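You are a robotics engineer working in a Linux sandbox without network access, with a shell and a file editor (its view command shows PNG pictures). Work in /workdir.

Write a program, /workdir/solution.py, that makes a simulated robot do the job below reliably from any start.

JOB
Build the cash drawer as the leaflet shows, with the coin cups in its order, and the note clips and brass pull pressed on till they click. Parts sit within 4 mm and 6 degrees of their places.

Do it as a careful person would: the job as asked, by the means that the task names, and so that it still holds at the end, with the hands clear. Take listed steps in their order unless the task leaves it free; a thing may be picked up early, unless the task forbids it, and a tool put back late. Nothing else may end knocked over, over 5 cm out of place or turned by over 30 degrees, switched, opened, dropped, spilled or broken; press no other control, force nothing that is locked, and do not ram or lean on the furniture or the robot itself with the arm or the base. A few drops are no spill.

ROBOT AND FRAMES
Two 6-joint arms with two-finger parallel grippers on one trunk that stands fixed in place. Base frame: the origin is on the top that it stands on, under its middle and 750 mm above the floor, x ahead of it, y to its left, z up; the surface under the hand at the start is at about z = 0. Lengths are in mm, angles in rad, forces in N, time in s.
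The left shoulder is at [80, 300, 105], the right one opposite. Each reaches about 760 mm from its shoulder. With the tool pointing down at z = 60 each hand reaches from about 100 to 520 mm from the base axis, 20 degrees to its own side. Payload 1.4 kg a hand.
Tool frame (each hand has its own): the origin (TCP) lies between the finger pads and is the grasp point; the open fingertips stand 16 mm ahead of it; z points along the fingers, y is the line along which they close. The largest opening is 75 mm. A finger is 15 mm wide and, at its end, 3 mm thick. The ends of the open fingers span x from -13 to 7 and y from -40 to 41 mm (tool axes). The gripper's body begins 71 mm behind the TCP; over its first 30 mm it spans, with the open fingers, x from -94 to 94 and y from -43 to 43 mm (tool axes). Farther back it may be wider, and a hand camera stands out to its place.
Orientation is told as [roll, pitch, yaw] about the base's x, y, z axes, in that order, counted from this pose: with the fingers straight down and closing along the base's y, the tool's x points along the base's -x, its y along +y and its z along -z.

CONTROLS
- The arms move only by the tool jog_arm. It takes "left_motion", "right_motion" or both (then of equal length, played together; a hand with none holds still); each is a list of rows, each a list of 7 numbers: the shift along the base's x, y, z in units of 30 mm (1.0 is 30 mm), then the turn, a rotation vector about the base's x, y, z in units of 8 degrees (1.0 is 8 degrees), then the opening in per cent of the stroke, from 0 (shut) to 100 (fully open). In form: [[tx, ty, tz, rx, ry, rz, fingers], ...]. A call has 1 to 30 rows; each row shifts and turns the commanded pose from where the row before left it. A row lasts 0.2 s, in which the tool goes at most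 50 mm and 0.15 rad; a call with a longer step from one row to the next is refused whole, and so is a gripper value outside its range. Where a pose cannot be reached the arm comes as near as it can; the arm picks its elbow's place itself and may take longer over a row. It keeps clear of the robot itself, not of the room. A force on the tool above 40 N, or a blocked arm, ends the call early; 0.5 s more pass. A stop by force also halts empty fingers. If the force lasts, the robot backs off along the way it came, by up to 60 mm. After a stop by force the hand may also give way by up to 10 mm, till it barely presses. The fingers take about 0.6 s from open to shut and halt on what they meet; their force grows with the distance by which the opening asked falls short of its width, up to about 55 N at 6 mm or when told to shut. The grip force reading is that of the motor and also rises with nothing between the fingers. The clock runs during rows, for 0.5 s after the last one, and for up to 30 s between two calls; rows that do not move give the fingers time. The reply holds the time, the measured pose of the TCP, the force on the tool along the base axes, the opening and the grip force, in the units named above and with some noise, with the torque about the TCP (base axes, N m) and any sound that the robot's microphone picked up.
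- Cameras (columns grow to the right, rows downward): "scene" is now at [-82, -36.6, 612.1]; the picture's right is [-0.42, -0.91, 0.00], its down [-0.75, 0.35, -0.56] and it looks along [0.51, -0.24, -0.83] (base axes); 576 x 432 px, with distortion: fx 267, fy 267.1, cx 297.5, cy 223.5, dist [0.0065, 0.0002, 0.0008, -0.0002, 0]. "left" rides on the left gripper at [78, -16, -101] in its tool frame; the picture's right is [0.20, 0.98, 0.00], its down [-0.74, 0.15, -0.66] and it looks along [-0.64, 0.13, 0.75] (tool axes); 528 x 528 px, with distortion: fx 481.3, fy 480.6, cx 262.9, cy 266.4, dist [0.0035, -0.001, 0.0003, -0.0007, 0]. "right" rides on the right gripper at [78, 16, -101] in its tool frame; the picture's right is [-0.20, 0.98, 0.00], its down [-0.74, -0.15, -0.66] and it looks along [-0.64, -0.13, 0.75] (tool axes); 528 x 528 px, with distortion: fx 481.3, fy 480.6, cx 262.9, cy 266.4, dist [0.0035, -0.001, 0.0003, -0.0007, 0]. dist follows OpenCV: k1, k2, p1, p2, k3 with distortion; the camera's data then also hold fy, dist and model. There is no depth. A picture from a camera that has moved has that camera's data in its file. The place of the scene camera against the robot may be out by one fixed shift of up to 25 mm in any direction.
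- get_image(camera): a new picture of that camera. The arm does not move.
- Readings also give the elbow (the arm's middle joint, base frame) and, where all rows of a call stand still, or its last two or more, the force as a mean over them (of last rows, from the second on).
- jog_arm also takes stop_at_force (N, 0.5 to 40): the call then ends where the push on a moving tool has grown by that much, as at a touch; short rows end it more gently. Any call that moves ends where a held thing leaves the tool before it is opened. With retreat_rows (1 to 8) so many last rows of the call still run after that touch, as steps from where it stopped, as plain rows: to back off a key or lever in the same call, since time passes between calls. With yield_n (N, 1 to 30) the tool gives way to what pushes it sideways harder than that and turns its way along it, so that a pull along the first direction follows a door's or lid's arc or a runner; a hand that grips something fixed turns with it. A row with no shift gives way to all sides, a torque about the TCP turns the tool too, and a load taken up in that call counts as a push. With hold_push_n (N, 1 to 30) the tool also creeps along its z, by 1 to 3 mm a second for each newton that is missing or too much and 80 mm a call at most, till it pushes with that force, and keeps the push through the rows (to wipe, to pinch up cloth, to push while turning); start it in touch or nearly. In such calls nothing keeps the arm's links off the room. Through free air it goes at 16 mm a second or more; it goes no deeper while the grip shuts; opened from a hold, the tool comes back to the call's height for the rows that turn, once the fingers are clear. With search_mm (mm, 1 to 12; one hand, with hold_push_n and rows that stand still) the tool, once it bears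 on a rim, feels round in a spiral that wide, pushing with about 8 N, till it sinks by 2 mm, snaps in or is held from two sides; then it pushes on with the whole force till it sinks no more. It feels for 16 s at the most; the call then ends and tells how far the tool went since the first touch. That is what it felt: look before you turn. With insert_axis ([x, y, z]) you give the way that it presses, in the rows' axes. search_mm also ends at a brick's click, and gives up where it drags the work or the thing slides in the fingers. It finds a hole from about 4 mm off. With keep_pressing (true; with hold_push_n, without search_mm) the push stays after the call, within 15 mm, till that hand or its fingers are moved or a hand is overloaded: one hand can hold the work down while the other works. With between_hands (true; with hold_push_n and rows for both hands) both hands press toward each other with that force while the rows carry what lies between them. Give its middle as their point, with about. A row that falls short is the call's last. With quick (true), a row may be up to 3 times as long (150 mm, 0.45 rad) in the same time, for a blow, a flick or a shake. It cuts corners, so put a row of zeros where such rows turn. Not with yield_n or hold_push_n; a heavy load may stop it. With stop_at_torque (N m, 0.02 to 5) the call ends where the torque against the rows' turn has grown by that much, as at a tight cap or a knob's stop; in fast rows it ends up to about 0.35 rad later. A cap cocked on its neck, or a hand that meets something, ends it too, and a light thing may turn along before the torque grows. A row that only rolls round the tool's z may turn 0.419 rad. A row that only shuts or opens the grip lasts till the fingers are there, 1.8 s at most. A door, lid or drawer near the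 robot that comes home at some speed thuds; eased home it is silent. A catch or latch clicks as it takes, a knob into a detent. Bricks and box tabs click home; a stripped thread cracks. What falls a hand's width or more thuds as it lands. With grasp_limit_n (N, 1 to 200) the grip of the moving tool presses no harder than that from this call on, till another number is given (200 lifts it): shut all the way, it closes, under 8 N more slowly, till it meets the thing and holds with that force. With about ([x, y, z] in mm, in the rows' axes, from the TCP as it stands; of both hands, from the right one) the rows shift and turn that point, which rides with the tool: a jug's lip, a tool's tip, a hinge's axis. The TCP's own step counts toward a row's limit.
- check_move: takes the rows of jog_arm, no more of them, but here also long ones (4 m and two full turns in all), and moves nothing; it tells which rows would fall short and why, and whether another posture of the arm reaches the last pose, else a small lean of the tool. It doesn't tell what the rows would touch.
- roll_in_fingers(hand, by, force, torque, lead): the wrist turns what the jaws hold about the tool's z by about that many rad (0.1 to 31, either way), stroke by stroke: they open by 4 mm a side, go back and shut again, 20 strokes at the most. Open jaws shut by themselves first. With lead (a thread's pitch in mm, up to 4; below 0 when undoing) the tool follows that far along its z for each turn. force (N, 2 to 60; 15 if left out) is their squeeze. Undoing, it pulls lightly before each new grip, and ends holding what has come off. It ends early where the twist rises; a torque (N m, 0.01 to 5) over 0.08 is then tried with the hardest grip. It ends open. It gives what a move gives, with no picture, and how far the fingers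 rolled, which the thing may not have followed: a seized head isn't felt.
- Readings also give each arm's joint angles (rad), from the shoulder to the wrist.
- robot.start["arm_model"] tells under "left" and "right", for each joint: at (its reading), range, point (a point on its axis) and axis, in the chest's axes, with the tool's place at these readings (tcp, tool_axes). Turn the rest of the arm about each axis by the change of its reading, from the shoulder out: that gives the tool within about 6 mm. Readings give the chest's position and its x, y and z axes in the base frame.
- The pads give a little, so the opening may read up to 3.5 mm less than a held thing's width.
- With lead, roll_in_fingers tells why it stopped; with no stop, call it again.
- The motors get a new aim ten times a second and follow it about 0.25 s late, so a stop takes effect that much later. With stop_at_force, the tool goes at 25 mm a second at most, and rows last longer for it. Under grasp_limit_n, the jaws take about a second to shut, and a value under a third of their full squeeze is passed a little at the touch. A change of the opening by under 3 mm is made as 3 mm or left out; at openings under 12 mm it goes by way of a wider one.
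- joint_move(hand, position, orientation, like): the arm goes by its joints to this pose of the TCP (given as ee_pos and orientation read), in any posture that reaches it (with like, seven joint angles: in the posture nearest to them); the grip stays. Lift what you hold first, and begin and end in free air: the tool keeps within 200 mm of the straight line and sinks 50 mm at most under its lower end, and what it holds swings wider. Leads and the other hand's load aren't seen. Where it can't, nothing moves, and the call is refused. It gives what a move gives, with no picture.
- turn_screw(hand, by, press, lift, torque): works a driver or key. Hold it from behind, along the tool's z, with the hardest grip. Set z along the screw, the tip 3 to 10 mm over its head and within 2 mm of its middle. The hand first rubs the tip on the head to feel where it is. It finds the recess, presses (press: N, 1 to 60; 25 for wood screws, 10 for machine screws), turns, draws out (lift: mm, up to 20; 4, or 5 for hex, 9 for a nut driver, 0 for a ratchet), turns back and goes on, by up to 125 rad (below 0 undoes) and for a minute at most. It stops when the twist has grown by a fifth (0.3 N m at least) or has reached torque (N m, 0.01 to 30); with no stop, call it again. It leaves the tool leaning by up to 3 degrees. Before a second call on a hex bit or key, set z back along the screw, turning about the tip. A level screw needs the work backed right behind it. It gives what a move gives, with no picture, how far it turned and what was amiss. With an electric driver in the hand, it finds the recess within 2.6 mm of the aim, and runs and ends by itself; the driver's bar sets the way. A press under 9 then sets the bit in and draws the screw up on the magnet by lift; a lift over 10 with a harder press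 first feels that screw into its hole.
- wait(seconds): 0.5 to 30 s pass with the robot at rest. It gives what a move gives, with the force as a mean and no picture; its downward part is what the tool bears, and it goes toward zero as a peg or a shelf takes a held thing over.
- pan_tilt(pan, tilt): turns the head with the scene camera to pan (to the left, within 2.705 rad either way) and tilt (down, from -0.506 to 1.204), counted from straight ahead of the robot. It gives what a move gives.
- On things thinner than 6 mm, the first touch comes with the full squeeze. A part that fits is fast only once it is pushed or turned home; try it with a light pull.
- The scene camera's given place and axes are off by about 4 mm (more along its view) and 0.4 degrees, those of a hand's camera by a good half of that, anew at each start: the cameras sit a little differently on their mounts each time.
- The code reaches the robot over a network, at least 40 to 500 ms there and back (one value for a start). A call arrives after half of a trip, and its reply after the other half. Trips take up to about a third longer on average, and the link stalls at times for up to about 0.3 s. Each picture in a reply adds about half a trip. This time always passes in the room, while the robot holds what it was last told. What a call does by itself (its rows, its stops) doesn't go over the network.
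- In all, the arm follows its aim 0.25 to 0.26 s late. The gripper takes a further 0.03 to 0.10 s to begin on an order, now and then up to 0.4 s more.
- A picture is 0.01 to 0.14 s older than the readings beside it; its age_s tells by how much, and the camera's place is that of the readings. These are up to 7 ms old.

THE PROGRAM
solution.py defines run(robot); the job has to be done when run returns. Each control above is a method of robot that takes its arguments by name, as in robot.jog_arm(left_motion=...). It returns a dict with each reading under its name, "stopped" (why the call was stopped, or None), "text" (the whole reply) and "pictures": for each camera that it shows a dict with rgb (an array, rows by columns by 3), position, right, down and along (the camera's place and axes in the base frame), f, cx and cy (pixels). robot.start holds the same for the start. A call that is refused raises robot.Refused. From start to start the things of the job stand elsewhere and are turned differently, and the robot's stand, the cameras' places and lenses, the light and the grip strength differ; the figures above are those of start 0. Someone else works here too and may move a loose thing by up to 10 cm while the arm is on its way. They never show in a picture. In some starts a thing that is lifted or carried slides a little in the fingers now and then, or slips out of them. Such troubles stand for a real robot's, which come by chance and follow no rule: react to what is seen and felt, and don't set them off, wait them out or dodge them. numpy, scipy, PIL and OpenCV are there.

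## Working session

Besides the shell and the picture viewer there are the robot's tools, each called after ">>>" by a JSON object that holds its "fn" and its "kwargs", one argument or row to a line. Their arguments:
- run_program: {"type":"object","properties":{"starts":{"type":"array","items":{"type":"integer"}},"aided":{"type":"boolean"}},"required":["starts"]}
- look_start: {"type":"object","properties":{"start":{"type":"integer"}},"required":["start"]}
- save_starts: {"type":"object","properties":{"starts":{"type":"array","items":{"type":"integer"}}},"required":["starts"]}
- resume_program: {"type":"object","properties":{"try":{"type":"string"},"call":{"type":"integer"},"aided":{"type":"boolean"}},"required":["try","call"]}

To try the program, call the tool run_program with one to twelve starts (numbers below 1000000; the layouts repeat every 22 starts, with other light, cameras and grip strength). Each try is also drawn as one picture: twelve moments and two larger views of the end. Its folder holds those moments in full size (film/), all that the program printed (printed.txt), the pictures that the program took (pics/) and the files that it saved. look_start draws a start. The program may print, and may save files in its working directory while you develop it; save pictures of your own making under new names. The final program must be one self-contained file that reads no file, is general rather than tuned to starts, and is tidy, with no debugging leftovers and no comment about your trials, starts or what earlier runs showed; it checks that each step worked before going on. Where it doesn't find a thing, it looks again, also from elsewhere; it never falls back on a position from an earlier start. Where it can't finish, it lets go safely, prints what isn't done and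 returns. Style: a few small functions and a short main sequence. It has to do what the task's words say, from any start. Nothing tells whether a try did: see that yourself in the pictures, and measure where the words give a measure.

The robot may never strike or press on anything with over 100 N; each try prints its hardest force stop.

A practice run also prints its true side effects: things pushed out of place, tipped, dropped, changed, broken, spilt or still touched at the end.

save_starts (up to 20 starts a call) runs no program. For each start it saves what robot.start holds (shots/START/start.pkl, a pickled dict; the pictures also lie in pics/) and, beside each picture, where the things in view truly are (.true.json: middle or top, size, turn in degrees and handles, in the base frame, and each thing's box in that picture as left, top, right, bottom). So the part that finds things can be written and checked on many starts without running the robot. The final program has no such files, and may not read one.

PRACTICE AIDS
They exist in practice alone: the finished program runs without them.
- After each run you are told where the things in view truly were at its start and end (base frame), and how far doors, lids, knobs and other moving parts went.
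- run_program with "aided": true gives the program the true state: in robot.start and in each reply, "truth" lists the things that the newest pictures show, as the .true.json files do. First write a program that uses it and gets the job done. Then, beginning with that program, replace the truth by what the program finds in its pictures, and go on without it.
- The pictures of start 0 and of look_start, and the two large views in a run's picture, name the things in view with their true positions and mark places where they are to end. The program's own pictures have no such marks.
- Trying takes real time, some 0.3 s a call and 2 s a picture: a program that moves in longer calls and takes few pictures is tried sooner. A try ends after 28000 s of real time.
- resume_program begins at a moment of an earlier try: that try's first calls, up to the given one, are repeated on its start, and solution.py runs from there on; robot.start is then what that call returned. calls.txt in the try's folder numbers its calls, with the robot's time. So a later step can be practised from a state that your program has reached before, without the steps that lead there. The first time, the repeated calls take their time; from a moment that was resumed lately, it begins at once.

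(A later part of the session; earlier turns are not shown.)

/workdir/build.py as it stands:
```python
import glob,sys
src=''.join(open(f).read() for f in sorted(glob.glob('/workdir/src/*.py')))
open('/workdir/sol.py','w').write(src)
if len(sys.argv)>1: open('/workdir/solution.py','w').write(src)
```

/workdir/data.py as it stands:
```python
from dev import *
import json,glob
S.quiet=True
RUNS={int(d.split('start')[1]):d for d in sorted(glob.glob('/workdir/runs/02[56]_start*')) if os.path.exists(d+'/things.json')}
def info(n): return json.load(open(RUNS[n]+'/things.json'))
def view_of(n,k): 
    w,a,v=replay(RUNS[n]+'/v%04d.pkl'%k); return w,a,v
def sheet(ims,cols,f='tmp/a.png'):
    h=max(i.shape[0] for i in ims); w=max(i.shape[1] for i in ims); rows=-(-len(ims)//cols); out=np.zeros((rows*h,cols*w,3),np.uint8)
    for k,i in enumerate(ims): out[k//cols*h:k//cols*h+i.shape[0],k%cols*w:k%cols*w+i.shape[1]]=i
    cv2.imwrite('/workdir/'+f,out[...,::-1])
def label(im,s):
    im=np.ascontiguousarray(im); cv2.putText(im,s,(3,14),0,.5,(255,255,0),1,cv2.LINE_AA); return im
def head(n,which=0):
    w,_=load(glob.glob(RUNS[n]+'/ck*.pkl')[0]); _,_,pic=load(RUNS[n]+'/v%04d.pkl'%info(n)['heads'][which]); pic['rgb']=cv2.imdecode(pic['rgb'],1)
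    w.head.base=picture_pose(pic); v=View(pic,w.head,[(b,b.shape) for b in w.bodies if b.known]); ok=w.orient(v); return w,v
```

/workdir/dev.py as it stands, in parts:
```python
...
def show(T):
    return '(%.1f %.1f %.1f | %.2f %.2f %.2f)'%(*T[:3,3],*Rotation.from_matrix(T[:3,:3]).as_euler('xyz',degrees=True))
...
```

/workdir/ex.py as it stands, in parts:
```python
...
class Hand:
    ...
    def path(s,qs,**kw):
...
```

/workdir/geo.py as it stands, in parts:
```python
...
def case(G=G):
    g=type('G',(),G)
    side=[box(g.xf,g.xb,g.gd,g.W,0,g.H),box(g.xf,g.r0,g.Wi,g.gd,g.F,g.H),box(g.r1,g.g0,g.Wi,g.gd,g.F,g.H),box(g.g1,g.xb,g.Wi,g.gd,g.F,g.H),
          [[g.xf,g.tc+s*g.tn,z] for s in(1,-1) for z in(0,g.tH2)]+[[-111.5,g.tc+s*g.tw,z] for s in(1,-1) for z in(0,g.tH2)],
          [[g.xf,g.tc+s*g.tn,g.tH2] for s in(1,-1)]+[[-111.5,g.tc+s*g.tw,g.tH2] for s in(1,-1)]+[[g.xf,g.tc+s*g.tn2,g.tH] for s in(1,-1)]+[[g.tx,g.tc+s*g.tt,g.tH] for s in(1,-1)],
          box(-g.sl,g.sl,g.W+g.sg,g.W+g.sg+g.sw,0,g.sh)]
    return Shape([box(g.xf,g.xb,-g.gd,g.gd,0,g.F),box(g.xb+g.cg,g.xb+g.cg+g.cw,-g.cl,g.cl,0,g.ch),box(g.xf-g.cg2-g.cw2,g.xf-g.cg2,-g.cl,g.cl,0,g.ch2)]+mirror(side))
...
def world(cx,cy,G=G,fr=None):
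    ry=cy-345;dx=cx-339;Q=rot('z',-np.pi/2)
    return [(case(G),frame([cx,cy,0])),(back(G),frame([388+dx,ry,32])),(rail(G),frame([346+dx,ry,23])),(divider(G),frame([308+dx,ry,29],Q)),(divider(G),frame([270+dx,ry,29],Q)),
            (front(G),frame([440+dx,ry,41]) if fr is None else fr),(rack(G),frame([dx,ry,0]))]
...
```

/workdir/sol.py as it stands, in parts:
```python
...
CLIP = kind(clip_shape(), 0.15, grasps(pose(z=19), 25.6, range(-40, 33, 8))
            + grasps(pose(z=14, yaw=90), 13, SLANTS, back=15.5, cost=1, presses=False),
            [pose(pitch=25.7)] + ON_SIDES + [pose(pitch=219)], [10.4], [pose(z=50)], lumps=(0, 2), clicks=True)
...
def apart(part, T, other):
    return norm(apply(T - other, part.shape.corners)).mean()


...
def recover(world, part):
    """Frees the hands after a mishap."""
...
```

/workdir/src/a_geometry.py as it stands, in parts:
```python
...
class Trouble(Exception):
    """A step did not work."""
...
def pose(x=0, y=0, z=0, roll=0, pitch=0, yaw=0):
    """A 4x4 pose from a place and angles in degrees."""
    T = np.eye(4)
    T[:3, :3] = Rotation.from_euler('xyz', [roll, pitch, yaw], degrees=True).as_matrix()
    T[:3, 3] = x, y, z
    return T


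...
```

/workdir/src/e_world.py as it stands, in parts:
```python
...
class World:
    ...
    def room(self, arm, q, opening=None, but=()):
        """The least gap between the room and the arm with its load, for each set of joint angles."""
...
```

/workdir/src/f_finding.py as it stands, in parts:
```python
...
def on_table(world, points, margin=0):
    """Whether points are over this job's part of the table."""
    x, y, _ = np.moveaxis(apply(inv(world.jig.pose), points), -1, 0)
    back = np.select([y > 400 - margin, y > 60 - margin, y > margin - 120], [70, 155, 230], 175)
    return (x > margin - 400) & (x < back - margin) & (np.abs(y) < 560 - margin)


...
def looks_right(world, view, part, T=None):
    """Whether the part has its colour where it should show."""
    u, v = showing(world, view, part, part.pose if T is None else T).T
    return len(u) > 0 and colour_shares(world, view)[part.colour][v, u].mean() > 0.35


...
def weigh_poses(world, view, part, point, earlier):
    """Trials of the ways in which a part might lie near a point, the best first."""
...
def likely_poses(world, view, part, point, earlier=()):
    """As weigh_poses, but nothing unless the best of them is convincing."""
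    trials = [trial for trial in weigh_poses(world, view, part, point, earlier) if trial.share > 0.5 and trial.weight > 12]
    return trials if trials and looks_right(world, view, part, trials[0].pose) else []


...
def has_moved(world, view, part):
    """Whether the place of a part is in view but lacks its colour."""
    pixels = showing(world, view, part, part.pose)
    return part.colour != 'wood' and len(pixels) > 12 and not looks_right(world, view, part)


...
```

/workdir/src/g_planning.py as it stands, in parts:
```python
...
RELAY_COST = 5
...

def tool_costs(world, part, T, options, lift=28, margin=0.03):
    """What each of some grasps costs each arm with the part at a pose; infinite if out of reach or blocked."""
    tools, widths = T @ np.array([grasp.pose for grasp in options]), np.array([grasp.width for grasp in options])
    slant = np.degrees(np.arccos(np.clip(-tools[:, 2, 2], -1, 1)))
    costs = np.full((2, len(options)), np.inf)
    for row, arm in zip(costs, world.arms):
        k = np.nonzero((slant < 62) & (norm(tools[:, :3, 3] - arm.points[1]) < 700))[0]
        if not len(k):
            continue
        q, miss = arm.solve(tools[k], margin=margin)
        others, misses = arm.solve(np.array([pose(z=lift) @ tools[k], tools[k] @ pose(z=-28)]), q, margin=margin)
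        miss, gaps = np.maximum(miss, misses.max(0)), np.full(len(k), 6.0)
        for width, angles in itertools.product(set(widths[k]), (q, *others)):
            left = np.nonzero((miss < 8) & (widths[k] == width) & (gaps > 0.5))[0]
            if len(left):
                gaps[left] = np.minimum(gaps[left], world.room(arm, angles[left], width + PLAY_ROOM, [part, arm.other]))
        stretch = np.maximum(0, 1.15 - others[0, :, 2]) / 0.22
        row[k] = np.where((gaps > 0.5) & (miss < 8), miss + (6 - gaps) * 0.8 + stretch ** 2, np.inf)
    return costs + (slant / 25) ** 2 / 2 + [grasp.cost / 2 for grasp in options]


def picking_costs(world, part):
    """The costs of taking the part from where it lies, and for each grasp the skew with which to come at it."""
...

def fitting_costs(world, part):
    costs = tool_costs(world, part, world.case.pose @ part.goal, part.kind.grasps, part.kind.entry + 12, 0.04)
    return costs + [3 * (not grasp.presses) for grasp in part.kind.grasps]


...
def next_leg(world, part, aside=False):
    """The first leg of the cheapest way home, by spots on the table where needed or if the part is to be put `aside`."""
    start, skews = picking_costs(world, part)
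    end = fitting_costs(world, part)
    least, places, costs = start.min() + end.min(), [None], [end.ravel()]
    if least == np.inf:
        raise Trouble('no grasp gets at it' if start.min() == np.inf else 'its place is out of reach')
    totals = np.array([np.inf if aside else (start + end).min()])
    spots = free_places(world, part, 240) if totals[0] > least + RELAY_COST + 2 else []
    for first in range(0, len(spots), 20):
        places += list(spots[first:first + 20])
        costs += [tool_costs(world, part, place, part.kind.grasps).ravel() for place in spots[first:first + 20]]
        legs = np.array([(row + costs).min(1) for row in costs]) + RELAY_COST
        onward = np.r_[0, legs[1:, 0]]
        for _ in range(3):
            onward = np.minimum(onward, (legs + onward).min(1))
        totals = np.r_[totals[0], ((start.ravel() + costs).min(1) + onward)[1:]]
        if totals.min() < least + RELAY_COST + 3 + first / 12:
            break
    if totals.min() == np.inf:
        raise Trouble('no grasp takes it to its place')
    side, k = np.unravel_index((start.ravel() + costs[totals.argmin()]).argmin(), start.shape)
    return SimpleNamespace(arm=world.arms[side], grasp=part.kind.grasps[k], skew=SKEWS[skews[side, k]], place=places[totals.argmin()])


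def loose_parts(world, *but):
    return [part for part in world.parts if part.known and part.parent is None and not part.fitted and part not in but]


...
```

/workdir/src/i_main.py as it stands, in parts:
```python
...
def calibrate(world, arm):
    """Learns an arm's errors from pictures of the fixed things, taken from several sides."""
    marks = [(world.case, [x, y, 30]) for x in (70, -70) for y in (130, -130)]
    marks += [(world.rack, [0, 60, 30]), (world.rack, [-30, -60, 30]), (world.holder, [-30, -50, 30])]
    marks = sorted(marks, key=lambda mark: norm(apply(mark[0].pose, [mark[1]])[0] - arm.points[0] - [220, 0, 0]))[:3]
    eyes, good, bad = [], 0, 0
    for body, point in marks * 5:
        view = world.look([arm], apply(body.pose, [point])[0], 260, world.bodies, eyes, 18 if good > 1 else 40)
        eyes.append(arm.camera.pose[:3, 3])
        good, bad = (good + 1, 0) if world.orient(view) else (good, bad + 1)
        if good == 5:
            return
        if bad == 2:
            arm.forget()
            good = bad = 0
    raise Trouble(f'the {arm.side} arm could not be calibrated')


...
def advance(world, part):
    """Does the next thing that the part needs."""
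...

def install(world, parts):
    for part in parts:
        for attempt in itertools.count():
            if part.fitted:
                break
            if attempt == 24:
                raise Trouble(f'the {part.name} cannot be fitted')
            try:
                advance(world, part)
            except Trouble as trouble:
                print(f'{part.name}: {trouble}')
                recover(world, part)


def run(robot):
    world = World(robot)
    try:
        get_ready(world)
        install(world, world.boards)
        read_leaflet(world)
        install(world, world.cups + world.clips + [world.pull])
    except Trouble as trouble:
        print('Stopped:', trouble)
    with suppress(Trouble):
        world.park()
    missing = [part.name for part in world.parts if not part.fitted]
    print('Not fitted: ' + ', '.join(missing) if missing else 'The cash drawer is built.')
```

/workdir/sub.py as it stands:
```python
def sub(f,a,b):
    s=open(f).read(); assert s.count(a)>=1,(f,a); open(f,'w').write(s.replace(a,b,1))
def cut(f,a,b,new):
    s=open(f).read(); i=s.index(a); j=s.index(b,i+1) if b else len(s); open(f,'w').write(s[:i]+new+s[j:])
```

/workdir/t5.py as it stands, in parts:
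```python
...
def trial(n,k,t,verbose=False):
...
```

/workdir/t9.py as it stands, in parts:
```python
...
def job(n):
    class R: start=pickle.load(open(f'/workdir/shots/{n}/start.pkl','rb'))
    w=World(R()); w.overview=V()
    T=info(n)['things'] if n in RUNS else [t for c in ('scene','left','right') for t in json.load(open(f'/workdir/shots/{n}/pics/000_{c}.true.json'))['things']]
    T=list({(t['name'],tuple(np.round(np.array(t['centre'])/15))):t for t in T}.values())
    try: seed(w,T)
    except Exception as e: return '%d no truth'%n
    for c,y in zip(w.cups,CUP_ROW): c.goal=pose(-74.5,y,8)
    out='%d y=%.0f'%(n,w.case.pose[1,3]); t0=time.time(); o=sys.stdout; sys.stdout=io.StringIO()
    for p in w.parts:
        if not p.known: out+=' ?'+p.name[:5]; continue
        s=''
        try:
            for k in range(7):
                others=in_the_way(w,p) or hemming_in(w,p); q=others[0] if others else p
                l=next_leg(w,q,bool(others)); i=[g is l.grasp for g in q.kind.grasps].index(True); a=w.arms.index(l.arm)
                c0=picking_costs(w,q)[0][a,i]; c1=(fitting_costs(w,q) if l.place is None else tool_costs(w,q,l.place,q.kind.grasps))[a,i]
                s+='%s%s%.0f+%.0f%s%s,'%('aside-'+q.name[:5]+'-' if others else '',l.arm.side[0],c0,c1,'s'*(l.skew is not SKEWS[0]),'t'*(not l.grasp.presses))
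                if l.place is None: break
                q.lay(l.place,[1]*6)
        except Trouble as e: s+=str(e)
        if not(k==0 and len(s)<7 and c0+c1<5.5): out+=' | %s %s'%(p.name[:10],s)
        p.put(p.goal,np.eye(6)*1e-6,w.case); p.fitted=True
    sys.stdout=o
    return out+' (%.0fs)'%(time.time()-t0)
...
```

```bash
cd /workdir && python - <<'E'
from sub import *
f='src/g_planning.py'
sub(f,'''def tool_costs(''','''def slants(T, options):
    """How many degrees off the upright the tool is in each grasp of a part at a pose."""
    return np.degrees(np.arccos(np.clip([-T[2, :3] @ grasp.pose[:3, 2] for grasp in options], -1, 1)))


def tool_costs(''')
sub(f,"""    slant = np.degrees(np.arccos(np.clip(-tools[:, 2, 2], -1, 1)))
    costs = np.full((2, len(options)), np.inf)
""","""    slant, costs = slants(T, options), np.full((2, len(options)), np.inf)
""")
sub(f,"def fitting_costs(world, part):\n    costs = tool_costs(world, part, world.case.pose @ part.goal,","def fitting_costs(world, part, goal):\n    costs = tool_costs(world, part, world.case.pose @ goal,")
sub(f,"end = fitting_costs(world, part)","end = fitting_costs(world, part, part.goal)")
sub(f,"def loose_parts(",'''def share_out_holes(world):
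    """Gives each free hole to the clip that suits it, and puts the clips in order: the middle hole has least room."""
    clips = [clip for clip in world.clips if not clip.fitted]
    holes, costs = [clip.goal for clip in clips], []
    for clip in clips:
        start, unturned = picking_costs(world, clip)[0], slants(clip.pose, CLIP.grasps) < 53
        for hole in holes:
            end, there = fitting_costs(world, clip, hole), apart(clip, clip.pose, world.case.pose @ hole) < 8
            costs.append(-99 if there else min((start + end).min(), end[:, unturned].min(initial=80) + RELAY_COST + 3))
    for clip, k in zip(clips, linear_sum_assignment(np.reshape(costs, (len(clips), -1)))[1]):
        clip.goal = holes[k]
    world.clips.sort(key=lambda clip: abs(clip.goal[1, 3] - 1))


def loose_parts(''')
f='src/i_main.py'
cut(f,"def install(","def run(",'''def install(world, parts):
    """Fits parts one after the other, and starts over with one whenever something goes wrong."""
    for _ in range(20 + 5 * len(parts)):
        if parts is world.clips and all(clip.sure for clip in parts):
            share_out_holes(world)
        part = next(part for part in parts if not part.fitted)
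        try:
            advance(world, part)
        except Trouble as trouble:
            print(f'{part.name}: {trouble}')
            recover(world, part)
        if all(part.fitted for part in parts):
            return
    raise Trouble(f'the {part.name} cannot be fitted')


''')
sub(f,"        install(world, world.cups + world.clips + [world.pull])\n","        for parts in world.cups, world.clips, [world.pull]:\n            install(world, parts)\n")
sub(f,"    for _ in range(20 + 5 * len(parts)):\n","    for _ in range(20 + 5 * len(parts)):\n        if all(part.fitted for part in parts):\n            return\n")
sub(f,"            recover(world, part)\n        if all(part.fitted for part in parts):\n            return\n","            recover(world, part)\n")
sub('t9.py',"    for p in w.parts:\n","    def seq():\n        yield from w.boards+w.cups\n        for _ in range(3):\n            if all(c.known for c in w.clips): share_out_holes(w)\n            yield [c for c in w.clips if not c.fitted][0]\n        yield w.pull\n    for p in seq():\n")
sub('t9.py',"fitting_costs(w,q)","fitting_costs(w,q,q.goal)")
E
python build.py; cat > solution.py <<'E'
import sys; sys.path.insert(0,'/workdir')
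from dev import main as run
E
python t9.py '(1,2,11,14,18,10)'
```

```text
1 y=-215 | yellow cup l1+0,r0+3, | note clip l3+0,r0+3, | note clip l9+6t, | note clip l3+0,r0+3, (20s)
2 y=-165 | red cup r0+0,r0+3, | black cup l2+7, | note clip l8+9st, | note clip l3+3, | note clip l3+0,r1+2, | brass pull l0+0,r0+0, (25s)
11 y=-215 | note clip r3+3, | note clip l2+6t, | note clip no grasp takes it to its place (29s)
14 y=-215 | red cup r0+0,r0+3, | yellow cup r3+4, | note clip l3+0,r1+2, | note clip no grasp takes it to its place | note clip no grasp takes it to its place (45s)
18 y=-215 | note clip l1+0,r1+2, | note clip l2+6t, | note clip no grasp takes it to its place (30s)
10 y=-165 | green cup r0+0,r0+3, | blue cup r6+3s, | note clip l3+0,r0+3, | note clip l3+4, | note clip l3+0,r1+3, (20s)
```

>>> {"fn": "run_program", "kwargs": {
  "starts": [3,5,6,0]
}}

```text
start 3: the program ran to its end; ended at 18 s after 8 calls; force stops 0; side effects: none; picture: runs/027_start3/film.png
truly, at the start (base frame, mm): notched cross rail middle [346.0, -360.0, 23.0], turned -90.0 degrees; drawer divider middle [270.0, -360.0, 29.0], turned -90.0 degrees; drawer divider middle [308.0, -360.0, 29.0], turned -90.0 degrees; grooved back board middle [388.0, -360.0, 32.0], turned -90.0 degrees; oak drawer front middle [440.0, -360.0, 41.0], turned -90.0 degrees; coin cup middle [323.0, 330.0, 27.0], turned -13.0 degrees; coin cup middle [138.0, 175.0, 27.0], turned 38.0 degrees; coin cup middle [110.0, -30.0, 27.0], turned -17.0 degrees; coin cup middle [201.0, 259.0, 27.0], turned -103.0 degrees; coin cup middle [455.0, 172.0, 27.0], turned 77.0 degrees; coin cup middle [295.0, 215.0, 27.0], turned -43.0 degrees; note clip middle [426.0, 350.0, 34.0], turned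 -90.0 degrees; note clip middle [426.0, 300.0, 34.0], turned -90.0 degrees; note clip middle [426.0, 250.0, 34.0], turned -90.0 degrees; brass edge pull middle [180.0, 91.0, 9.0], turned 29.0 degrees; yellow plug middle [331.0, 400.0, 7.0], turned -90.0 degrees
truly, at the end (base frame, mm): notched cross rail middle [346.0, -360.0, 23.0], turned -90.0 degrees; drawer divider middle [270.0, -360.0, 29.0], turned -90.0 degrees; drawer divider middle [308.0, -360.0, 29.0], turned -90.0 degrees; grooved back board middle [388.0, -360.0, 32.0], turned -90.0 degrees; oak drawer front middle [440.0, -360.0, 41.0], turned -90.0 degrees; coin cup middle [323.0, 330.0, 27.0], turned -13.0 degrees; coin cup middle [138.0, 175.0, 27.0], turned 38.0 degrees; coin cup middle [110.0, -30.0, 27.0], turned -17.0 degrees; coin cup middle [201.0, 259.0, 27.0], turned -103.0 degrees; coin cup middle [455.0, 172.0, 27.0], turned 77.0 degrees; coin cup middle [295.0, 215.0, 27.0], turned -43.0 degrees; note clip middle [426.0, 350.0, 34.0], turned -90.0 degrees; note clip middle [426.0, 300.0, 34.0], turned -90.0 degrees; note clip middle [426.0, 250.0, 34.0], turned -90.0 degrees; brass edge pull middle [180.0, 91.0, 9.0], turned 29.0 degrees; blue lead middle [238.0, 605.0, 3.0]
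Not fitted: back board, cross rail, divider, divider, oak front, red cup, green cup, blue cup, yellow cup, black cup, white cup, note clip, note clip, note clip, brass pull
END t=18 calls=8 real=17 cpu=4

start 5: the program ran to its end; ended at 19 s after 8 calls; force stops 0; side effects: none; picture: runs/027_start5/film.png
truly, at the start (base frame, mm): notched cross rail middle [346.0, -560.0, 23.0], turned -90.0 degrees; drawer divider middle [270.0, -560.0, 29.0], turned -90.0 degrees; drawer divider middle [308.0, -560.0, 29.0], turned -90.0 degrees; grooved back board middle [388.0, -560.0, 32.0], turned -90.0 degrees; oak drawer front middle [440.0, -560.0, 41.0], turned -90.0 degrees; coin cup middle [62.0, 83.0, 27.0], turned -1.0 degrees; coin cup middle [229.0, 44.0, 27.0], turned 140.0 degrees; coin cup middle [334.0, -9.0, 27.0], turned -82.0 degrees; coin cup middle [145.0, 42.0, 27.0], turned -89.0 degrees; coin cup middle [321.0, 95.0, 27.0], turned -90.0 degrees; coin cup middle [150.0, -155.0, 27.0], turned 6.0 degrees; note clip middle [426.0, 150.0, 34.0], turned -90.0 degrees; note clip middle [426.0, 100.0, 34.0], turned -90.0 degrees; note clip middle [426.0, 50.0, 34.0], turned -90.0 degrees; brass edge pull middle [409.0, -7.0, 23.0], turned -90.0 degrees; yellow plug middle [331.0, 280.0, 7.0], turned -90.0 degrees
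truly, at the end (base frame, mm): notched cross rail middle [346.0, -560.0, 23.0], turned -90.0 degrees; drawer divider middle [270.0, -560.0, 29.0], turned -90.0 degrees; drawer divider middle [308.0, -560.0, 29.0], turned -90.0 degrees; grooved back board middle [388.0, -560.0, 32.0], turned -90.0 degrees; oak drawer front middle [440.0, -560.0, 41.0], turned -90.0 degrees; coin cup middle [62.0, 83.0, 27.0], turned -1.0 degrees; coin cup middle [229.0, 44.0, 27.0], turned 140.0 degrees; coin cup middle [334.0, -9.0, 27.0], turned -82.0 degrees; coin cup middle [145.0, 42.0, 27.0], turned -89.0 degrees; coin cup middle [321.0, 95.0, 27.0], turned -90.0 degrees; coin cup middle [150.0, -155.0, 27.0], turned 6.0 degrees; note clip middle [426.0, 150.0, 34.0], turned -90.0 degrees; note clip middle [426.0, 100.0, 34.0], turned -90.0 degrees; note clip middle [426.0, 50.0, 34.0], turned -90.0 degrees; brass edge pull middle [409.0, -7.0, 23.0], turned -90.0 degrees; blue lead middle [238.0, 405.0, 3.0]
Not fitted: back board, cross rail, divider, divider, oak front, red cup, green cup, blue cup, yellow cup, black cup, white cup, note clip, note clip, note clip, brass pull
END t=18 calls=8 real=16 cpu=3

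start 6: the program ran to its end; ended at 16 s after 8 calls; force stops 0; side effects: none; picture: runs/027_start6/film.png
truly, at the start (base frame, mm): notched cross rail middle [346.0, -460.0, 23.0], turned -90.0 degrees; drawer divider middle [270.0, -460.0, 29.0], turned -90.0 degrees; drawer divider middle [308.0, -460.0, 29.0], turned -90.0 degrees; grooved back board middle [388.0, -460.0, 32.0], turned -90.0 degrees; oak drawer front middle [440.0, -460.0, 41.0], turned -90.0 degrees; coin cup middle [329.0, 237.0, 27.0], turned -95.0 degrees; coin cup middle [121.0, -117.0, 27.0], turned 5.0 degrees; coin cup middle [191.0, -136.0, 27.0], turned -175.0 degrees; coin cup middle [190.0, 246.0, 27.0], turned -63.0 degrees; coin cup middle [147.0, 73.0, 27.0], turned 141.0 degrees; coin cup middle [64.0, 143.0, 27.0], turned 180.0 degrees; note clip middle [239.0, 135.0, 13.0], turned -179.0 degrees; note clip middle [426.0, 200.0, 34.0], turned -90.0 degrees; note clip middle [426.0, 150.0, 34.0], turned -90.0 degrees; brass edge pull middle [409.0, 93.0, 23.0], turned -90.0 degrees; yellow plug middle [331.0, 300.0, 7.0], turned -90.0 degrees
truly, at the end (base frame, mm): notched cross rail middle [346.0, -460.0, 23.0], turned -90.0 degrees; drawer divider middle [270.0, -460.0, 29.0], turned -90.0 degrees; drawer divider middle [308.0, -460.0, 29.0], turned -90.0 degrees; grooved back board middle [388.0, -460.0, 32.0], turned -90.0 degrees; oak drawer front middle [440.0, -460.0, 41.0], turned -90.0 degrees; coin cup middle [329.0, 237.0, 27.0], turned -95.0 degrees; coin cup middle [121.0, -117.0, 27.0], turned 5.0 degrees; coin cup middle [191.0, -136.0, 27.0], turned -175.0 degrees; coin cup middle [190.0, 246.0, 27.0], turned -63.0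 degrees; coin cup middle [147.0, 73.0, 27.0], turned 141.0 degrees; coin cup middle [64.0, 143.0, 27.0], turned 180.0 degrees; note clip middle [239.0, 135.0, 13.0], turned -179.0 degrees; note clip middle [426.0, 200.0, 34.0], turned -90.0 degrees; note clip middle [426.0, 150.0, 34.0], turned -90.0 degrees; brass edge pull middle [409.0, 93.0, 23.0], turned -90.0 degrees; blue lead middle [238.0, 505.0, 3.0]
Not fitted: back board, cross rail, divider, divider, oak front, red cup, green cup, blue cup, yellow cup, black cup, white cup, note clip, note clip, note clip, brass pull
END t=16 calls=8 real=15 cpu=3

start 0: the program ran to its end; ended at 23 s after 8 calls; force stops 0; side effects: none; picture: runs/027_start0/film.png
truly, at the start (base frame, mm): notched cross rail middle [346.0, -560.0, 23.0], turned -90.0 degrees; drawer divider middle [270.0, -560.0, 29.0], turned -90.0 degrees; drawer divider middle [308.0, -560.0, 29.0], turned -90.0 degrees; grooved back board middle [388.0, -560.0, 32.0], turned -90.0 degrees; oak drawer front middle [440.0, -560.0, 41.0], turned -90.0 degrees; coin cup middle [95.0, 53.0, 27.0], turned -154.0 degrees; coin cup middle [310.0, 141.0, 27.0], turned -92.0 degrees; coin cup middle [320.0, 43.0, 27.0], turned 139.0 degrees; coin cup middle [194.0, -11.0, 27.0], turned -81.0 degrees; coin cup middle [121.0, -109.0, 27.0], turned -78.0 degrees; coin cup middle [190.0, 93.0, 27.0], turned 108.0 degrees; note clip middle [426.0, 150.0, 34.0], turned -90.0 degrees; note clip middle [426.0, 100.0, 34.0], turned -90.0 degrees; note clip middle [426.0, 50.0, 34.0], turned -90.0 degrees; brass edge pull middle [455.0, -21.0, 9.0], turned 37.0 degrees; yellow plug middle [331.0, 280.0, 7.0], turned -90.0 degrees
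truly, at the end (base frame, mm): notched cross rail middle [346.0, -560.0, 23.0], turned -90.0 degrees; drawer divider middle [270.0, -560.0, 29.0], turned -90.0 degrees; drawer divider middle [308.0, -560.0, 29.0], turned -90.0 degrees; grooved back board middle [388.0, -560.0, 32.0], turned -90.0 degrees; oak drawer front middle [440.0, -560.0, 41.0], turned -90.0 degrees; coin cup middle [95.0, 53.0, 27.0], turned -154.0 degrees; coin cup middle [310.0, 141.0, 27.0], turned -92.0 degrees; coin cup middle [320.0, 43.0, 27.0], turned 139.0 degrees; coin cup middle [194.0, -11.0, 27.0], turned -81.0 degrees; coin cup middle [121.0, -109.0, 27.0], turned -78.0 degrees; coin cup middle [190.0, 93.0, 27.0], turned 108.0 degrees; note clip middle [426.0, 150.0, 34.0], turned -90.0 degrees; note clip middle [426.0, 100.0, 34.0], turned -90.0 degrees; note clip middle [426.0, 50.0, 34.0], turned -90.0 degrees; brass edge pull middle [455.0, -21.0, 9.0], turned 37.0 degrees; blue lead middle [238.0, 405.0, 3.0]
Not fitted: back board, cross rail, divider, divider, oak front, red cup, green cup, blue cup, yellow cup, black cup, white cup, note clip, note clip, note clip, brass pull
END t=22 calls=8 real=19 cpu=4
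```

```bash
cd /workdir && cut -c1-200 runs/027_start3/log.txt; cut -c1-200 runs/027_start3/calls.txt
```

```text
  fit 6 cam 12.7mm 0.23deg 0.2s jig 0.83/14 d9.7/0.0, case 0.85/63, rack 0.80/19 d1.3/0.0, clip ho 0.85/26, back bo 0.85/27, cross r 0.82/12 d0.6/0.1, divider 0.80/10, divider 0.85/12, oak fro 0.84/31
  fit 8 cam 0.5mm 0.06deg 0.1s jig 0.83/14 d0.6/0.0, case 0.84/63, rack 0.80/19, clip ho 0.84/13, back bo 0.85/29, cross r 0.84/12, divider 0.81/10, divider 0.84/13, oak fro 0.85/31
  fit 8 cam 2.8mm 0.32deg 0.1s leaflet 0.79/132 d3.8/0.0
Stopped: no hand can see the place
Not fitted: back board, cross rail, divider, divider, oak front, red cup, green cup, blue cup, yellow cup, black cup, white cup, note clip, note clip, note clip, brass pull
END t=18 calls=8 real=17 cpu=4
1 1.9 s jog_arm
2 3.9 s jog_arm
3 8.7 s jog_arm
4 13.7 s jog_arm
5 14.8 s pan_tilt
6 14.8 s get_image
7 18.2 s pan_tilt
8 18.3 s get_image
```

```bash
cd /workdir && python - <<'E'
from sub import *
sub('src/i_main.py',"[point])[0], 260, world.bodies, eyes, 18 if good > 1 else 40)","[point])[0], 260 if good else 310, world.bodies, eyes, 18 if good > 1 else 29)")
E
python build.py; cat > lg.sh <<'E'
# usage: lg.sh RUN [pattern-to-drop]
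grep -v "^  fit\|^$\|^locate\|   in hand\|\] aim \|   press \|^ hold\|CHECKPOINT\|${2:-zzzz}" runs/$1/log.txt | cut -c1-${3:-150}
E
```

```text
(no output)
```

>>> {"fn": "run_program", "kwargs": {
  "starts": [5]
}}

```text
start 5: the program ran to its end; ended at 770 s after 221 calls; force stops 0; side effects: none; picture: runs/028_start5/film.png
truly, at the start (base frame, mm): notched cross rail middle [346.0, -560.0, 23.0], turned -90.0 degrees; drawer divider middle [270.0, -560.0, 29.0], turned -90.0 degrees; drawer divider middle [308.0, -560.0, 29.0], turned -90.0 degrees; grooved back board middle [388.0, -560.0, 32.0], turned -90.0 degrees; oak drawer front middle [440.0, -560.0, 41.0], turned -90.0 degrees; coin cup middle [62.0, 83.0, 27.0], turned -1.0 degrees; coin cup middle [229.0, 44.0, 27.0], turned 140.0 degrees; coin cup middle [334.0, -9.0, 27.0], turned -82.0 degrees; coin cup middle [145.0, 42.0, 27.0], turned -89.0 degrees; coin cup middle [321.0, 95.0, 27.0], turned -90.0 degrees; coin cup middle [150.0, -155.0, 27.0], turned 6.0 degrees; note clip middle [426.0, 150.0, 34.0], turned -90.0 degrees; note clip middle [426.0, 100.0, 34.0], turned -90.0 degrees; note clip middle [426.0, 50.0, 34.0], turned -90.0 degrees; brass edge pull middle [409.0, -7.0, 23.0], turned -90.0 degrees; yellow plug middle [331.0, 280.0, 7.0], turned -90.0 degrees
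truly, at the end (base frame, mm): notched cross rail middle [346.0, -560.0, 23.0], turned -90.0 degrees; drawer divider middle [270.0, -560.0, 29.0], turned -90.0 degrees; drawer divider middle [308.0, -560.0, 29.0], turned -90.0 degrees; grooved back board middle [388.0, -560.0, 32.0], turned -90.0 degrees; oak drawer front middle [440.0, -560.0, 41.0], turned -90.0 degrees; coin cup middle [62.0, 83.0, 27.0], turned -1.0 degrees; coin cup middle [229.0, 44.0, 27.0], turned 140.0 degrees; coin cup middle [334.0, -9.0, 27.0], turned -82.0 degrees; coin cup middle [145.0, 42.0, 27.0], turned -89.0 degrees; coin cup middle [321.0, 95.0, 27.0], turned -90.0 degrees; coin cup middle [150.0, -155.0, 27.0], turned 6.0 degrees; note clip middle [426.0, 150.0, 34.0], turned -90.0 degrees; note clip middle [426.0, 100.0, 34.0], turned -90.0 degrees; note clip middle [426.0, 50.0, 34.0], turned -90.0 degrees; brass edge pull middle [409.0, -7.0, 23.0], turned -90.0 degrees; blue lead middle [238.0, 405.0, 3.0]
Not fitted: back board, cross rail, divider, divider, oak front, red cup, green cup, blue cup, yellow cup, black cup, white cup, note clip, note clip, note clip, brass pull
END t=770 calls=221 real=699 cpu=250
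```

```bash
cd /workdir && sh lg.sh 028_start5 "TRAVEL\|examine\|weigh" | head -40; grep -c examine runs/028_start5/log.txt; grep -A12 "locate divider" runs/028_start5/log.txt | head -50 | cut -c1-190
```

```text
  right b [-19.38  -4.6   -5.62] d [ 0.66 -0.2  -0.99 -3.55  0.51  3.79] k [-0.09  0.42  0.19 -0.45  0.28  0.03] mount [ 0.56  0.95  0.51 -0.43 -0.06 
  left b [ 1.14 -3.29 11.58] d [-0.8  -0.02  2.69 -1.81 -0.1  -1.68] k [-0.06  0.52  0.5  -0.2   0.03 -0.01] mount [-1.36 -0.27 -4.35 -0.34 -0.23 -0.0
 NOT CONFIRMED back board [37]
FOLLOW FAILED from [-0.83  0.24  1.01  1.51  1.83  0.46] to [-1.54 -0.95  2.24  1.51  1.69 -2.01] at [-1.52 -0.97  2.25  1.52  1.69 -1.7 ] cmd [-1.54 
Stopped: it is nowhere to be seen
Not fitted: back board, cross rail, divider, divider, oak front, red cup, green cup, blue cup, yellow cup, black cup, white cup, note clip, note clip,
END t=770 calls=221 real=699 cpu=250
11
```

```bash
cd /workdir && head -34 runs/028_start5/log.txt | cut -c1-230; grep "FOLLOW\|TRAVEL" runs/028_start5/log.txt | cut -c1-330; python - <<'E'
from data import *
fs=sorted(glob.glob('runs/028_start5/o*.jpg'))
sheet([label(cv2.resize(cv2.imread(f)[...,::-1],(400,400)),f[-8:]) for f in fs[2:14]],4)
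E
```

```text
  fit 6 cam 12.8mm 0.04deg 0.1s jig 0.78/19 d11.0/0.0, case 0.84/42, rack 0.80/8 d0.8/0.1, clip ho 0.80/22 d0.6/0.0, back bo 0.82/10, cross r 0.77/7 d0.6/0.3, divider 0.71/5, divider 0.65/6, oak fro 0.85/22
  fit 8 cam 0.5mm 0.05deg 0.1s jig 0.78/20, case 0.84/42, rack 0.74/8, clip ho 0.84/12, back bo 0.81/10, cross r 0.81/7, divider 0.79/7, divider 0.68/6, oak fro 0.85/22
  fit 8 cam 4.3mm 0.22deg 0.0s leaflet 0.79/83 d9.8/0.1
  fit 11 cam 18.0mm 4.68deg 0.5s jig 0.76/84 d1.8/0.0, case 0.78/129, rack 0.81/6, clip ho 0.77/7, back bo 0.81/41 d0.9/0.8, cross r 0.85/42 d0.4/0.9, divider 0.81/24, divider 0.80/18 d0.1/0.6, oak fro 0.72/23 d0.7/0.1
  fit 13 cam 2.1mm 0.33deg 0.3s jig 0.81/60 d3.8/0.1, case 0.78/71, clip ho 0.79/3, back bo 0.80/50, cross r 0.78/17, oak fro 0.83/37
  fit 15 cam 4.5mm 0.83deg 0.4s jig 0.64/16 d1.0/0.0, case 0.66/18, rack 0.63/41, back bo 0.80/107, cross r 0.80/89, divider 0.79/68, divider 0.82/84 d0.7/0.5, oak fro 0.77/55
  fit 17 cam 2.5mm 0.92deg 0.3s jig 0.78/32 d1.6/0.0, case 0.75/141, rack 0.69/43, back bo 0.70/24, cross r 0.70/31, divider 0.78/28, divider 0.75/26, oak fro 0.81/34
  fit 19 cam 1.2mm 0.18deg 0.3s jig 0.79/20, case 0.79/155, rack 0.62/34, back bo 0.71/21, cross r 0.81/60, divider 0.80/12, oak fro 0.80/49
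  right b [-19.38  -4.6   -5.62] d [ 0.66 -0.2  -0.99 -3.55  0.51  3.79] k [-0.09  0.42  0.19 -0.45  0.28  0.03] mount [ 0.56  0.95  0.51 -0.43 -0.06 -0.05]
  fit 23 cam 5.6mm 0.61deg 0.4s jig 0.59/33 d2.8/0.1, case 0.71/39, clip ho 0.76/63, oak fro 0.61/1
  fit 25 cam 7.8mm 0.76deg 0.3s jig 0.64/63 d0.7/0.1, case 0.80/117, rack 0.79/1, back bo 0.79/18, cross r 0.43/5, divider 0.38/1, oak fro 0.81/19
  fit 27 cam 3.5mm 0.75deg 0.4s jig 0.64/52 d0.7/0.0, case 0.81/110, rack 0.79/9, clip ho 0.65/8, back bo 0.83/7, cross r 0.75/4, divider 0.84/5, divider 0.84/6, oak fro 0.85/9
  fit 29 cam 2.6mm 0.91deg 0.2s jig 0.82/55 d0.7/0.0, case 0.64/31, clip ho 0.82/48
  fit 31 cam 2.8mm 0.41deg 0.2s jig 0.80/27, case 0.80/68
  left b [ 1.14 -3.29 11.58] d [-0.8  -0.02  2.69 -1.81 -0.1  -1.68] k [-0.06  0.52  0.5  -0.2   0.03 -0.01] mount [-1.36 -0.27 -4.35 -0.34 -0.23 -0.07]
locate back board [31]
  fit 35 cam 2.1mm 0.59deg 0.3s rack 0.77/56, cross r 0.81/108, divider 0.82/72, divider 0.82/72, oak fro 0.80/79
  fit 35 cam 0.3mm 0.02deg 0.0s back bo 0.80/140
  fit 37 cam 1.5mm 0.39deg 0.3s rack 0.74/127, cross r 0.79/73, divider 0.81/83, divider 0.82/59, oak fro 0.78/82
  fit 37 cam 0.1mm 0.01deg 0.1s back bo 0.81/117
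 NOT CONFIRMED back board [37]
  fit 40 cam 0.5mm 0.04deg 0.1s jig 0.78/23, case 0.84/46, rack 0.75/18, clip ho 0.84/12, cross r 0.84/7, divider 0.79/7, divider 0.78/9, oak fro 0.78/27
 examine [ 392.28 -784.67   15.  ] [40]
  fit 42 cam 1.2mm 0.38deg 0.3s cross r 0.82/32, divider 0.79/19, divider 0.70/17, oak fro 0.70/41
  weigh 42 0.65/79 score 40 rival 38 (477.8 -860.3 11.2 | 58.17 -85.19 22.09) 
  fit 44 cam 0.0mm 0.00deg 0.2s 
  weigh 44 0.78/23 score 8 rival 6 (369.7 -719.5 10.7 | -134.14 -86.57 -136.47) COLOUR
  fit 46 cam 0.7mm 0.18deg 0.2s oak fro 0.78/39
  weigh 46 0.61/159 score 66 rival 56 (476.6 -858.8 20.8 | -7.10 77.04 -100.04) 
  fit 48 cam 0.3mm 0.28deg 0.2s rack 0.68/37, cross r 0.80/50, divider 0.74/11, oak fro 0.81/42
  weigh 48 0.56/105 score 53 rival 52 (480.2 -860.9 28.4 | -24.20 75.67 -114.36) 
  fit 50 cam 1.6mm 0.43deg 0.1s oak fro 0.79/33
  weigh 50 0.55/112 score 6 rival 4 (387.0 -882.0 36.7 | -0.14 4.32 -82.02) 
  fit 52 cam 1.8mm 0.22deg 0.2s oak fro 0.59/8
FOLLOW FAILED from [-0.83  0.24  1.01  1.51  1.83  0.46] to [-1.54 -0.95  2.24  1.51  1.69 -2.01] at [-1.52 -0.97  2.25  1.52  1.69 -1.7 ] cmd [-1.54 -0.98  2.25  1.51  1.68 -2.02] (-16.4 -424.0 171.0 | -155.83 -8.78 -175.93)
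TRAVEL FAILED the right arm was held back [158] right [-1.52 -0.97  2.25  1.52  1.69 -1.7 ] (-16.4 -424.0 171.0 | -155.83 -8.78 -175.93) -> [-1.54 -0.95  2.24  1.51  1.69 -2.01] (-14.4 -438.7 177.5 | -159.40 -15.26 -160.42) room [25.49 19.61]
```

View /workdir/tmp/a.png

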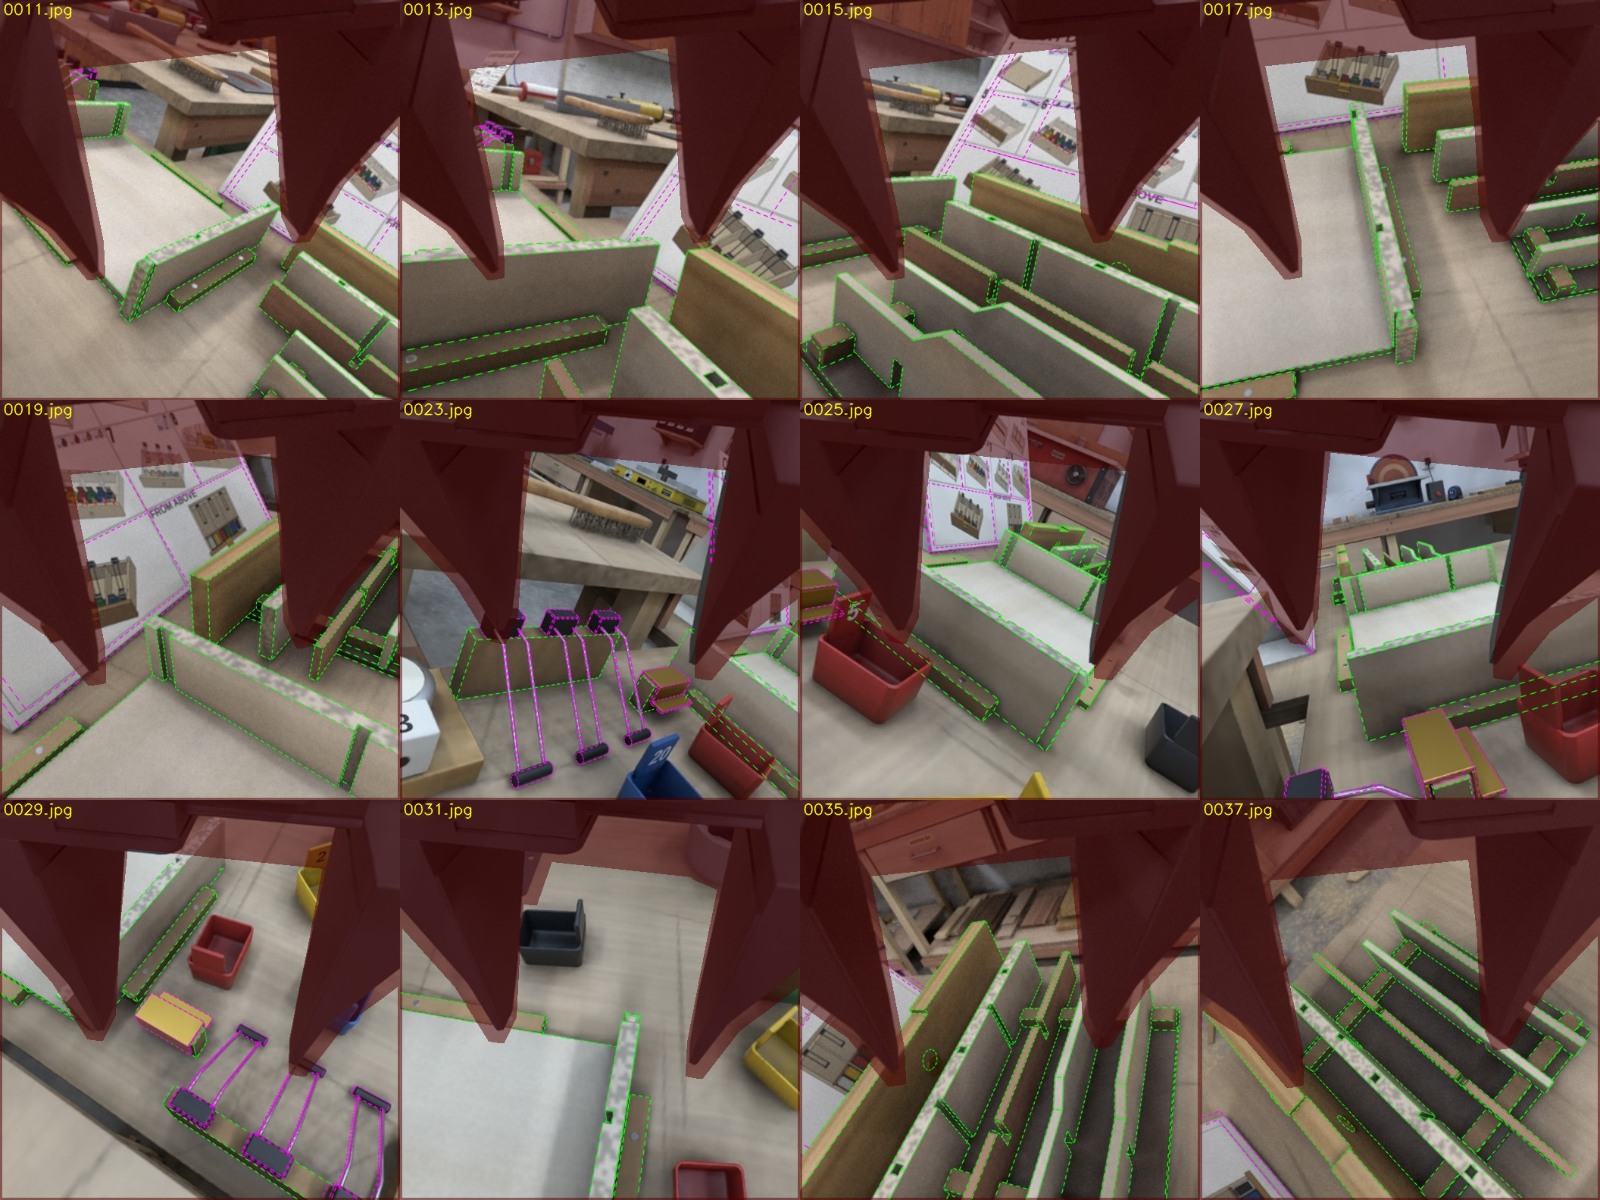

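```bash
cd /workdir && python - <<'E'
from sub import *
f='src/f_finding.py'
sub(f,'''    """Whether the part has its colour where it should show."""
''','''    """Whether the part has its colour where it should show. Wood is too like the table to tell."""
    if part.colour == 'wood':
        return True
''')
sub(f,"    trials = [trial for trial in weigh_poses(world, view, part, point, earlier) if trial.share > 0.5 and trial.weight > 12]\n",
"    share, weight = (0.66, 50) if part.colour == 'wood' else (0.52, 12)\n    trials = [trial for trial in weigh_poses(world, view, part, point, earlier) if trial.share > share and trial.weight > weight]\n")
sub(f,"return part.colour != 'wood' and len(pixels) > 12 and not","return len(pixels) > 12 and not")
sub(f,"np.select([y > 400 - margin, y > 60 - margin, y > margin - 120], [70, 155, 230], 175)","np.select([y > 400 - margin, y > 60 - margin, y > margin - 120], [70, 155, 230], 175)")
E
python build.py
```

```text
(no output)
```

>>> {"fn": "run_program", "kwargs": {
  "starts": [5,3]
}}

```text
start 5: the program ran to its end; ended at 1858 s after 783 calls; force stops 0; side effects: none; picture: runs/029_start5/film.png
truly, at the start (base frame, mm): notched cross rail middle [346.0, -560.0, 23.0], turned -90.0 degrees; drawer divider middle [270.0, -560.0, 29.0], turned -90.0 degrees; drawer divider middle [308.0, -560.0, 29.0], turned -90.0 degrees; grooved back board middle [388.0, -560.0, 32.0], turned -90.0 degrees; oak drawer front middle [440.0, -560.0, 41.0], turned -90.0 degrees; coin cup middle [62.0, 83.0, 27.0], turned -1.0 degrees; coin cup middle [229.0, 44.0, 27.0], turned 140.0 degrees; coin cup middle [334.0, -9.0, 27.0], turned -82.0 degrees; coin cup middle [145.0, 42.0, 27.0], turned -89.0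 degrees; coin cup middle [321.0, 95.0, 27.0], turned -90.0 degrees; coin cup middle [150.0, -155.0, 27.0], turned 6.0 degrees; note clip middle [426.0, 150.0, 34.0], turned -90.0 degrees; note clip middle [426.0, 100.0, 34.0], turned -90.0 degrees; note clip middle [426.0, 50.0, 34.0], turned -90.0 degrees; brass edge pull middle [409.0, -7.0, 23.0], turned -90.0 degrees; yellow plug middle [331.0, 280.0, 7.0], turned -90.0 degrees
truly, at the end (base frame, mm): notched cross rail middle [296.0, -214.0, 25.0], turned -90.0 degrees; drawer divider middle [332.0, -261.0, 31.0], turned 0.0 degrees; drawer divider middle [332.0, -168.0, 31.0], turned 0.0 degrees; grooved back board middle [431.0, -215.0, 34.0], turned -90.0 degrees; oak drawer front middle [225.0, -215.0, 42.0], turned -90.0 degrees; coin cup middle [264.0, -101.0, 35.0], turned -90.0 degrees; coin cup middle [264.0, -144.0, 35.0], turned -90.0 degrees; coin cup middle [265.0, -193.0, 35.0], turned -90.0 degrees; coin cup middle [265.0, -237.0, 35.0], turned -90.0 degrees; coin cup middle [265.0, -286.0, 35.0], turned -90.0 degrees; coin cup middle [265.0, -329.0, 35.0], turned -90.0 degrees; note clip middle [392.0, -307.0, 44.0], turned -90.0 degrees; note clip middle [392.0, -123.0, 44.0], turned -90.0 degrees; note clip middle [392.0, -215.0, 44.0], turned -90.0 degrees; brass edge pull middle [218.0, -215.0, 65.0], turned -90.0 degrees; blue lead middle [238.0, 405.0, 3.0]
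The cash drawer is built.
END t=1858 calls=783 real=1945 cpu=211

start 3: the program ran to its end; ended at 1736 s after 971 calls; force stops 0; side effects: none; picture: runs/029_start3/film.png
truly, at the start (base frame, mm): notched cross rail middle [346.0, -360.0, 23.0], turned -90.0 degrees; drawer divider middle [270.0, -360.0, 29.0], turned -90.0 degrees; drawer divider middle [308.0, -360.0, 29.0], turned -90.0 degrees; grooved back board middle [388.0, -360.0, 32.0], turned -90.0 degrees; oak drawer front middle [440.0, -360.0, 41.0], turned -90.0 degrees; coin cup middle [323.0, 330.0, 27.0], turned -13.0 degrees; coin cup middle [138.0, 175.0, 27.0], turned 38.0 degrees; coin cup middle [110.0, -30.0, 27.0], turned -17.0 degrees; coin cup middle [201.0, 259.0, 27.0], turned -103.0 degrees; coin cup middle [455.0, 172.0, 27.0], turned 77.0 degrees; coin cup middle [295.0, 215.0, 27.0], turned -43.0 degrees; note clip middle [426.0, 350.0, 34.0], turned -90.0 degrees; note clip middle [426.0, 300.0, 34.0], turned -90.0 degrees; note clip middle [426.0, 250.0, 34.0], turned -90.0 degrees; brass edge pull middle [180.0, 91.0, 9.0], turned 29.0 degrees; yellow plug middle [331.0, 400.0, 7.0], turned -90.0 degrees
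truly, at the end (base frame, mm): notched cross rail middle [204.0, -129.0, 3.0], turned -87.0 degrees; drawer divider middle [270.0, -360.0, 29.0], turned -90.0 degrees; drawer divider middle [311.0, -360.0, 29.0], turned -90.0 degrees; grooved back board middle [433.0, -14.0, 34.0], turned -90.0 degrees; oak drawer front middle [440.0, -360.0, 41.0], turned -90.0 degrees; coin cup middle [323.0, 330.0, 27.0], turned -13.0 degrees; coin cup middle [138.0, 175.0, 27.0], turned 38.0 degrees; coin cup middle [110.0, -30.0, 27.0], turned -17.0 degrees; coin cup middle [201.0, 259.0, 27.0], turned -103.0 degrees; coin cup middle [455.0, 172.0, 27.0], turned 77.0 degrees; coin cup middle [295.0, 215.0, 27.0], turned -43.0 degrees; note clip middle [426.0, 350.0, 34.0], turned -90.0 degrees; note clip middle [426.0, 300.0, 34.0], turned -90.0 degrees; note clip middle [426.0, 250.0, 34.0], turned -90.0 degrees; brass edge pull middle [180.0, 91.0, 9.0], turned 29.0 degrees; blue lead middle [238.0, 605.0, 3.0]
ValueError: matmul: Input operand 1 does not have enough dimensions (has 0, gufunc core with signature (n?,k),(k,m?)->(n?,m?) requires 1)
END t=1736 calls=971 real=2692 cpu=272
```

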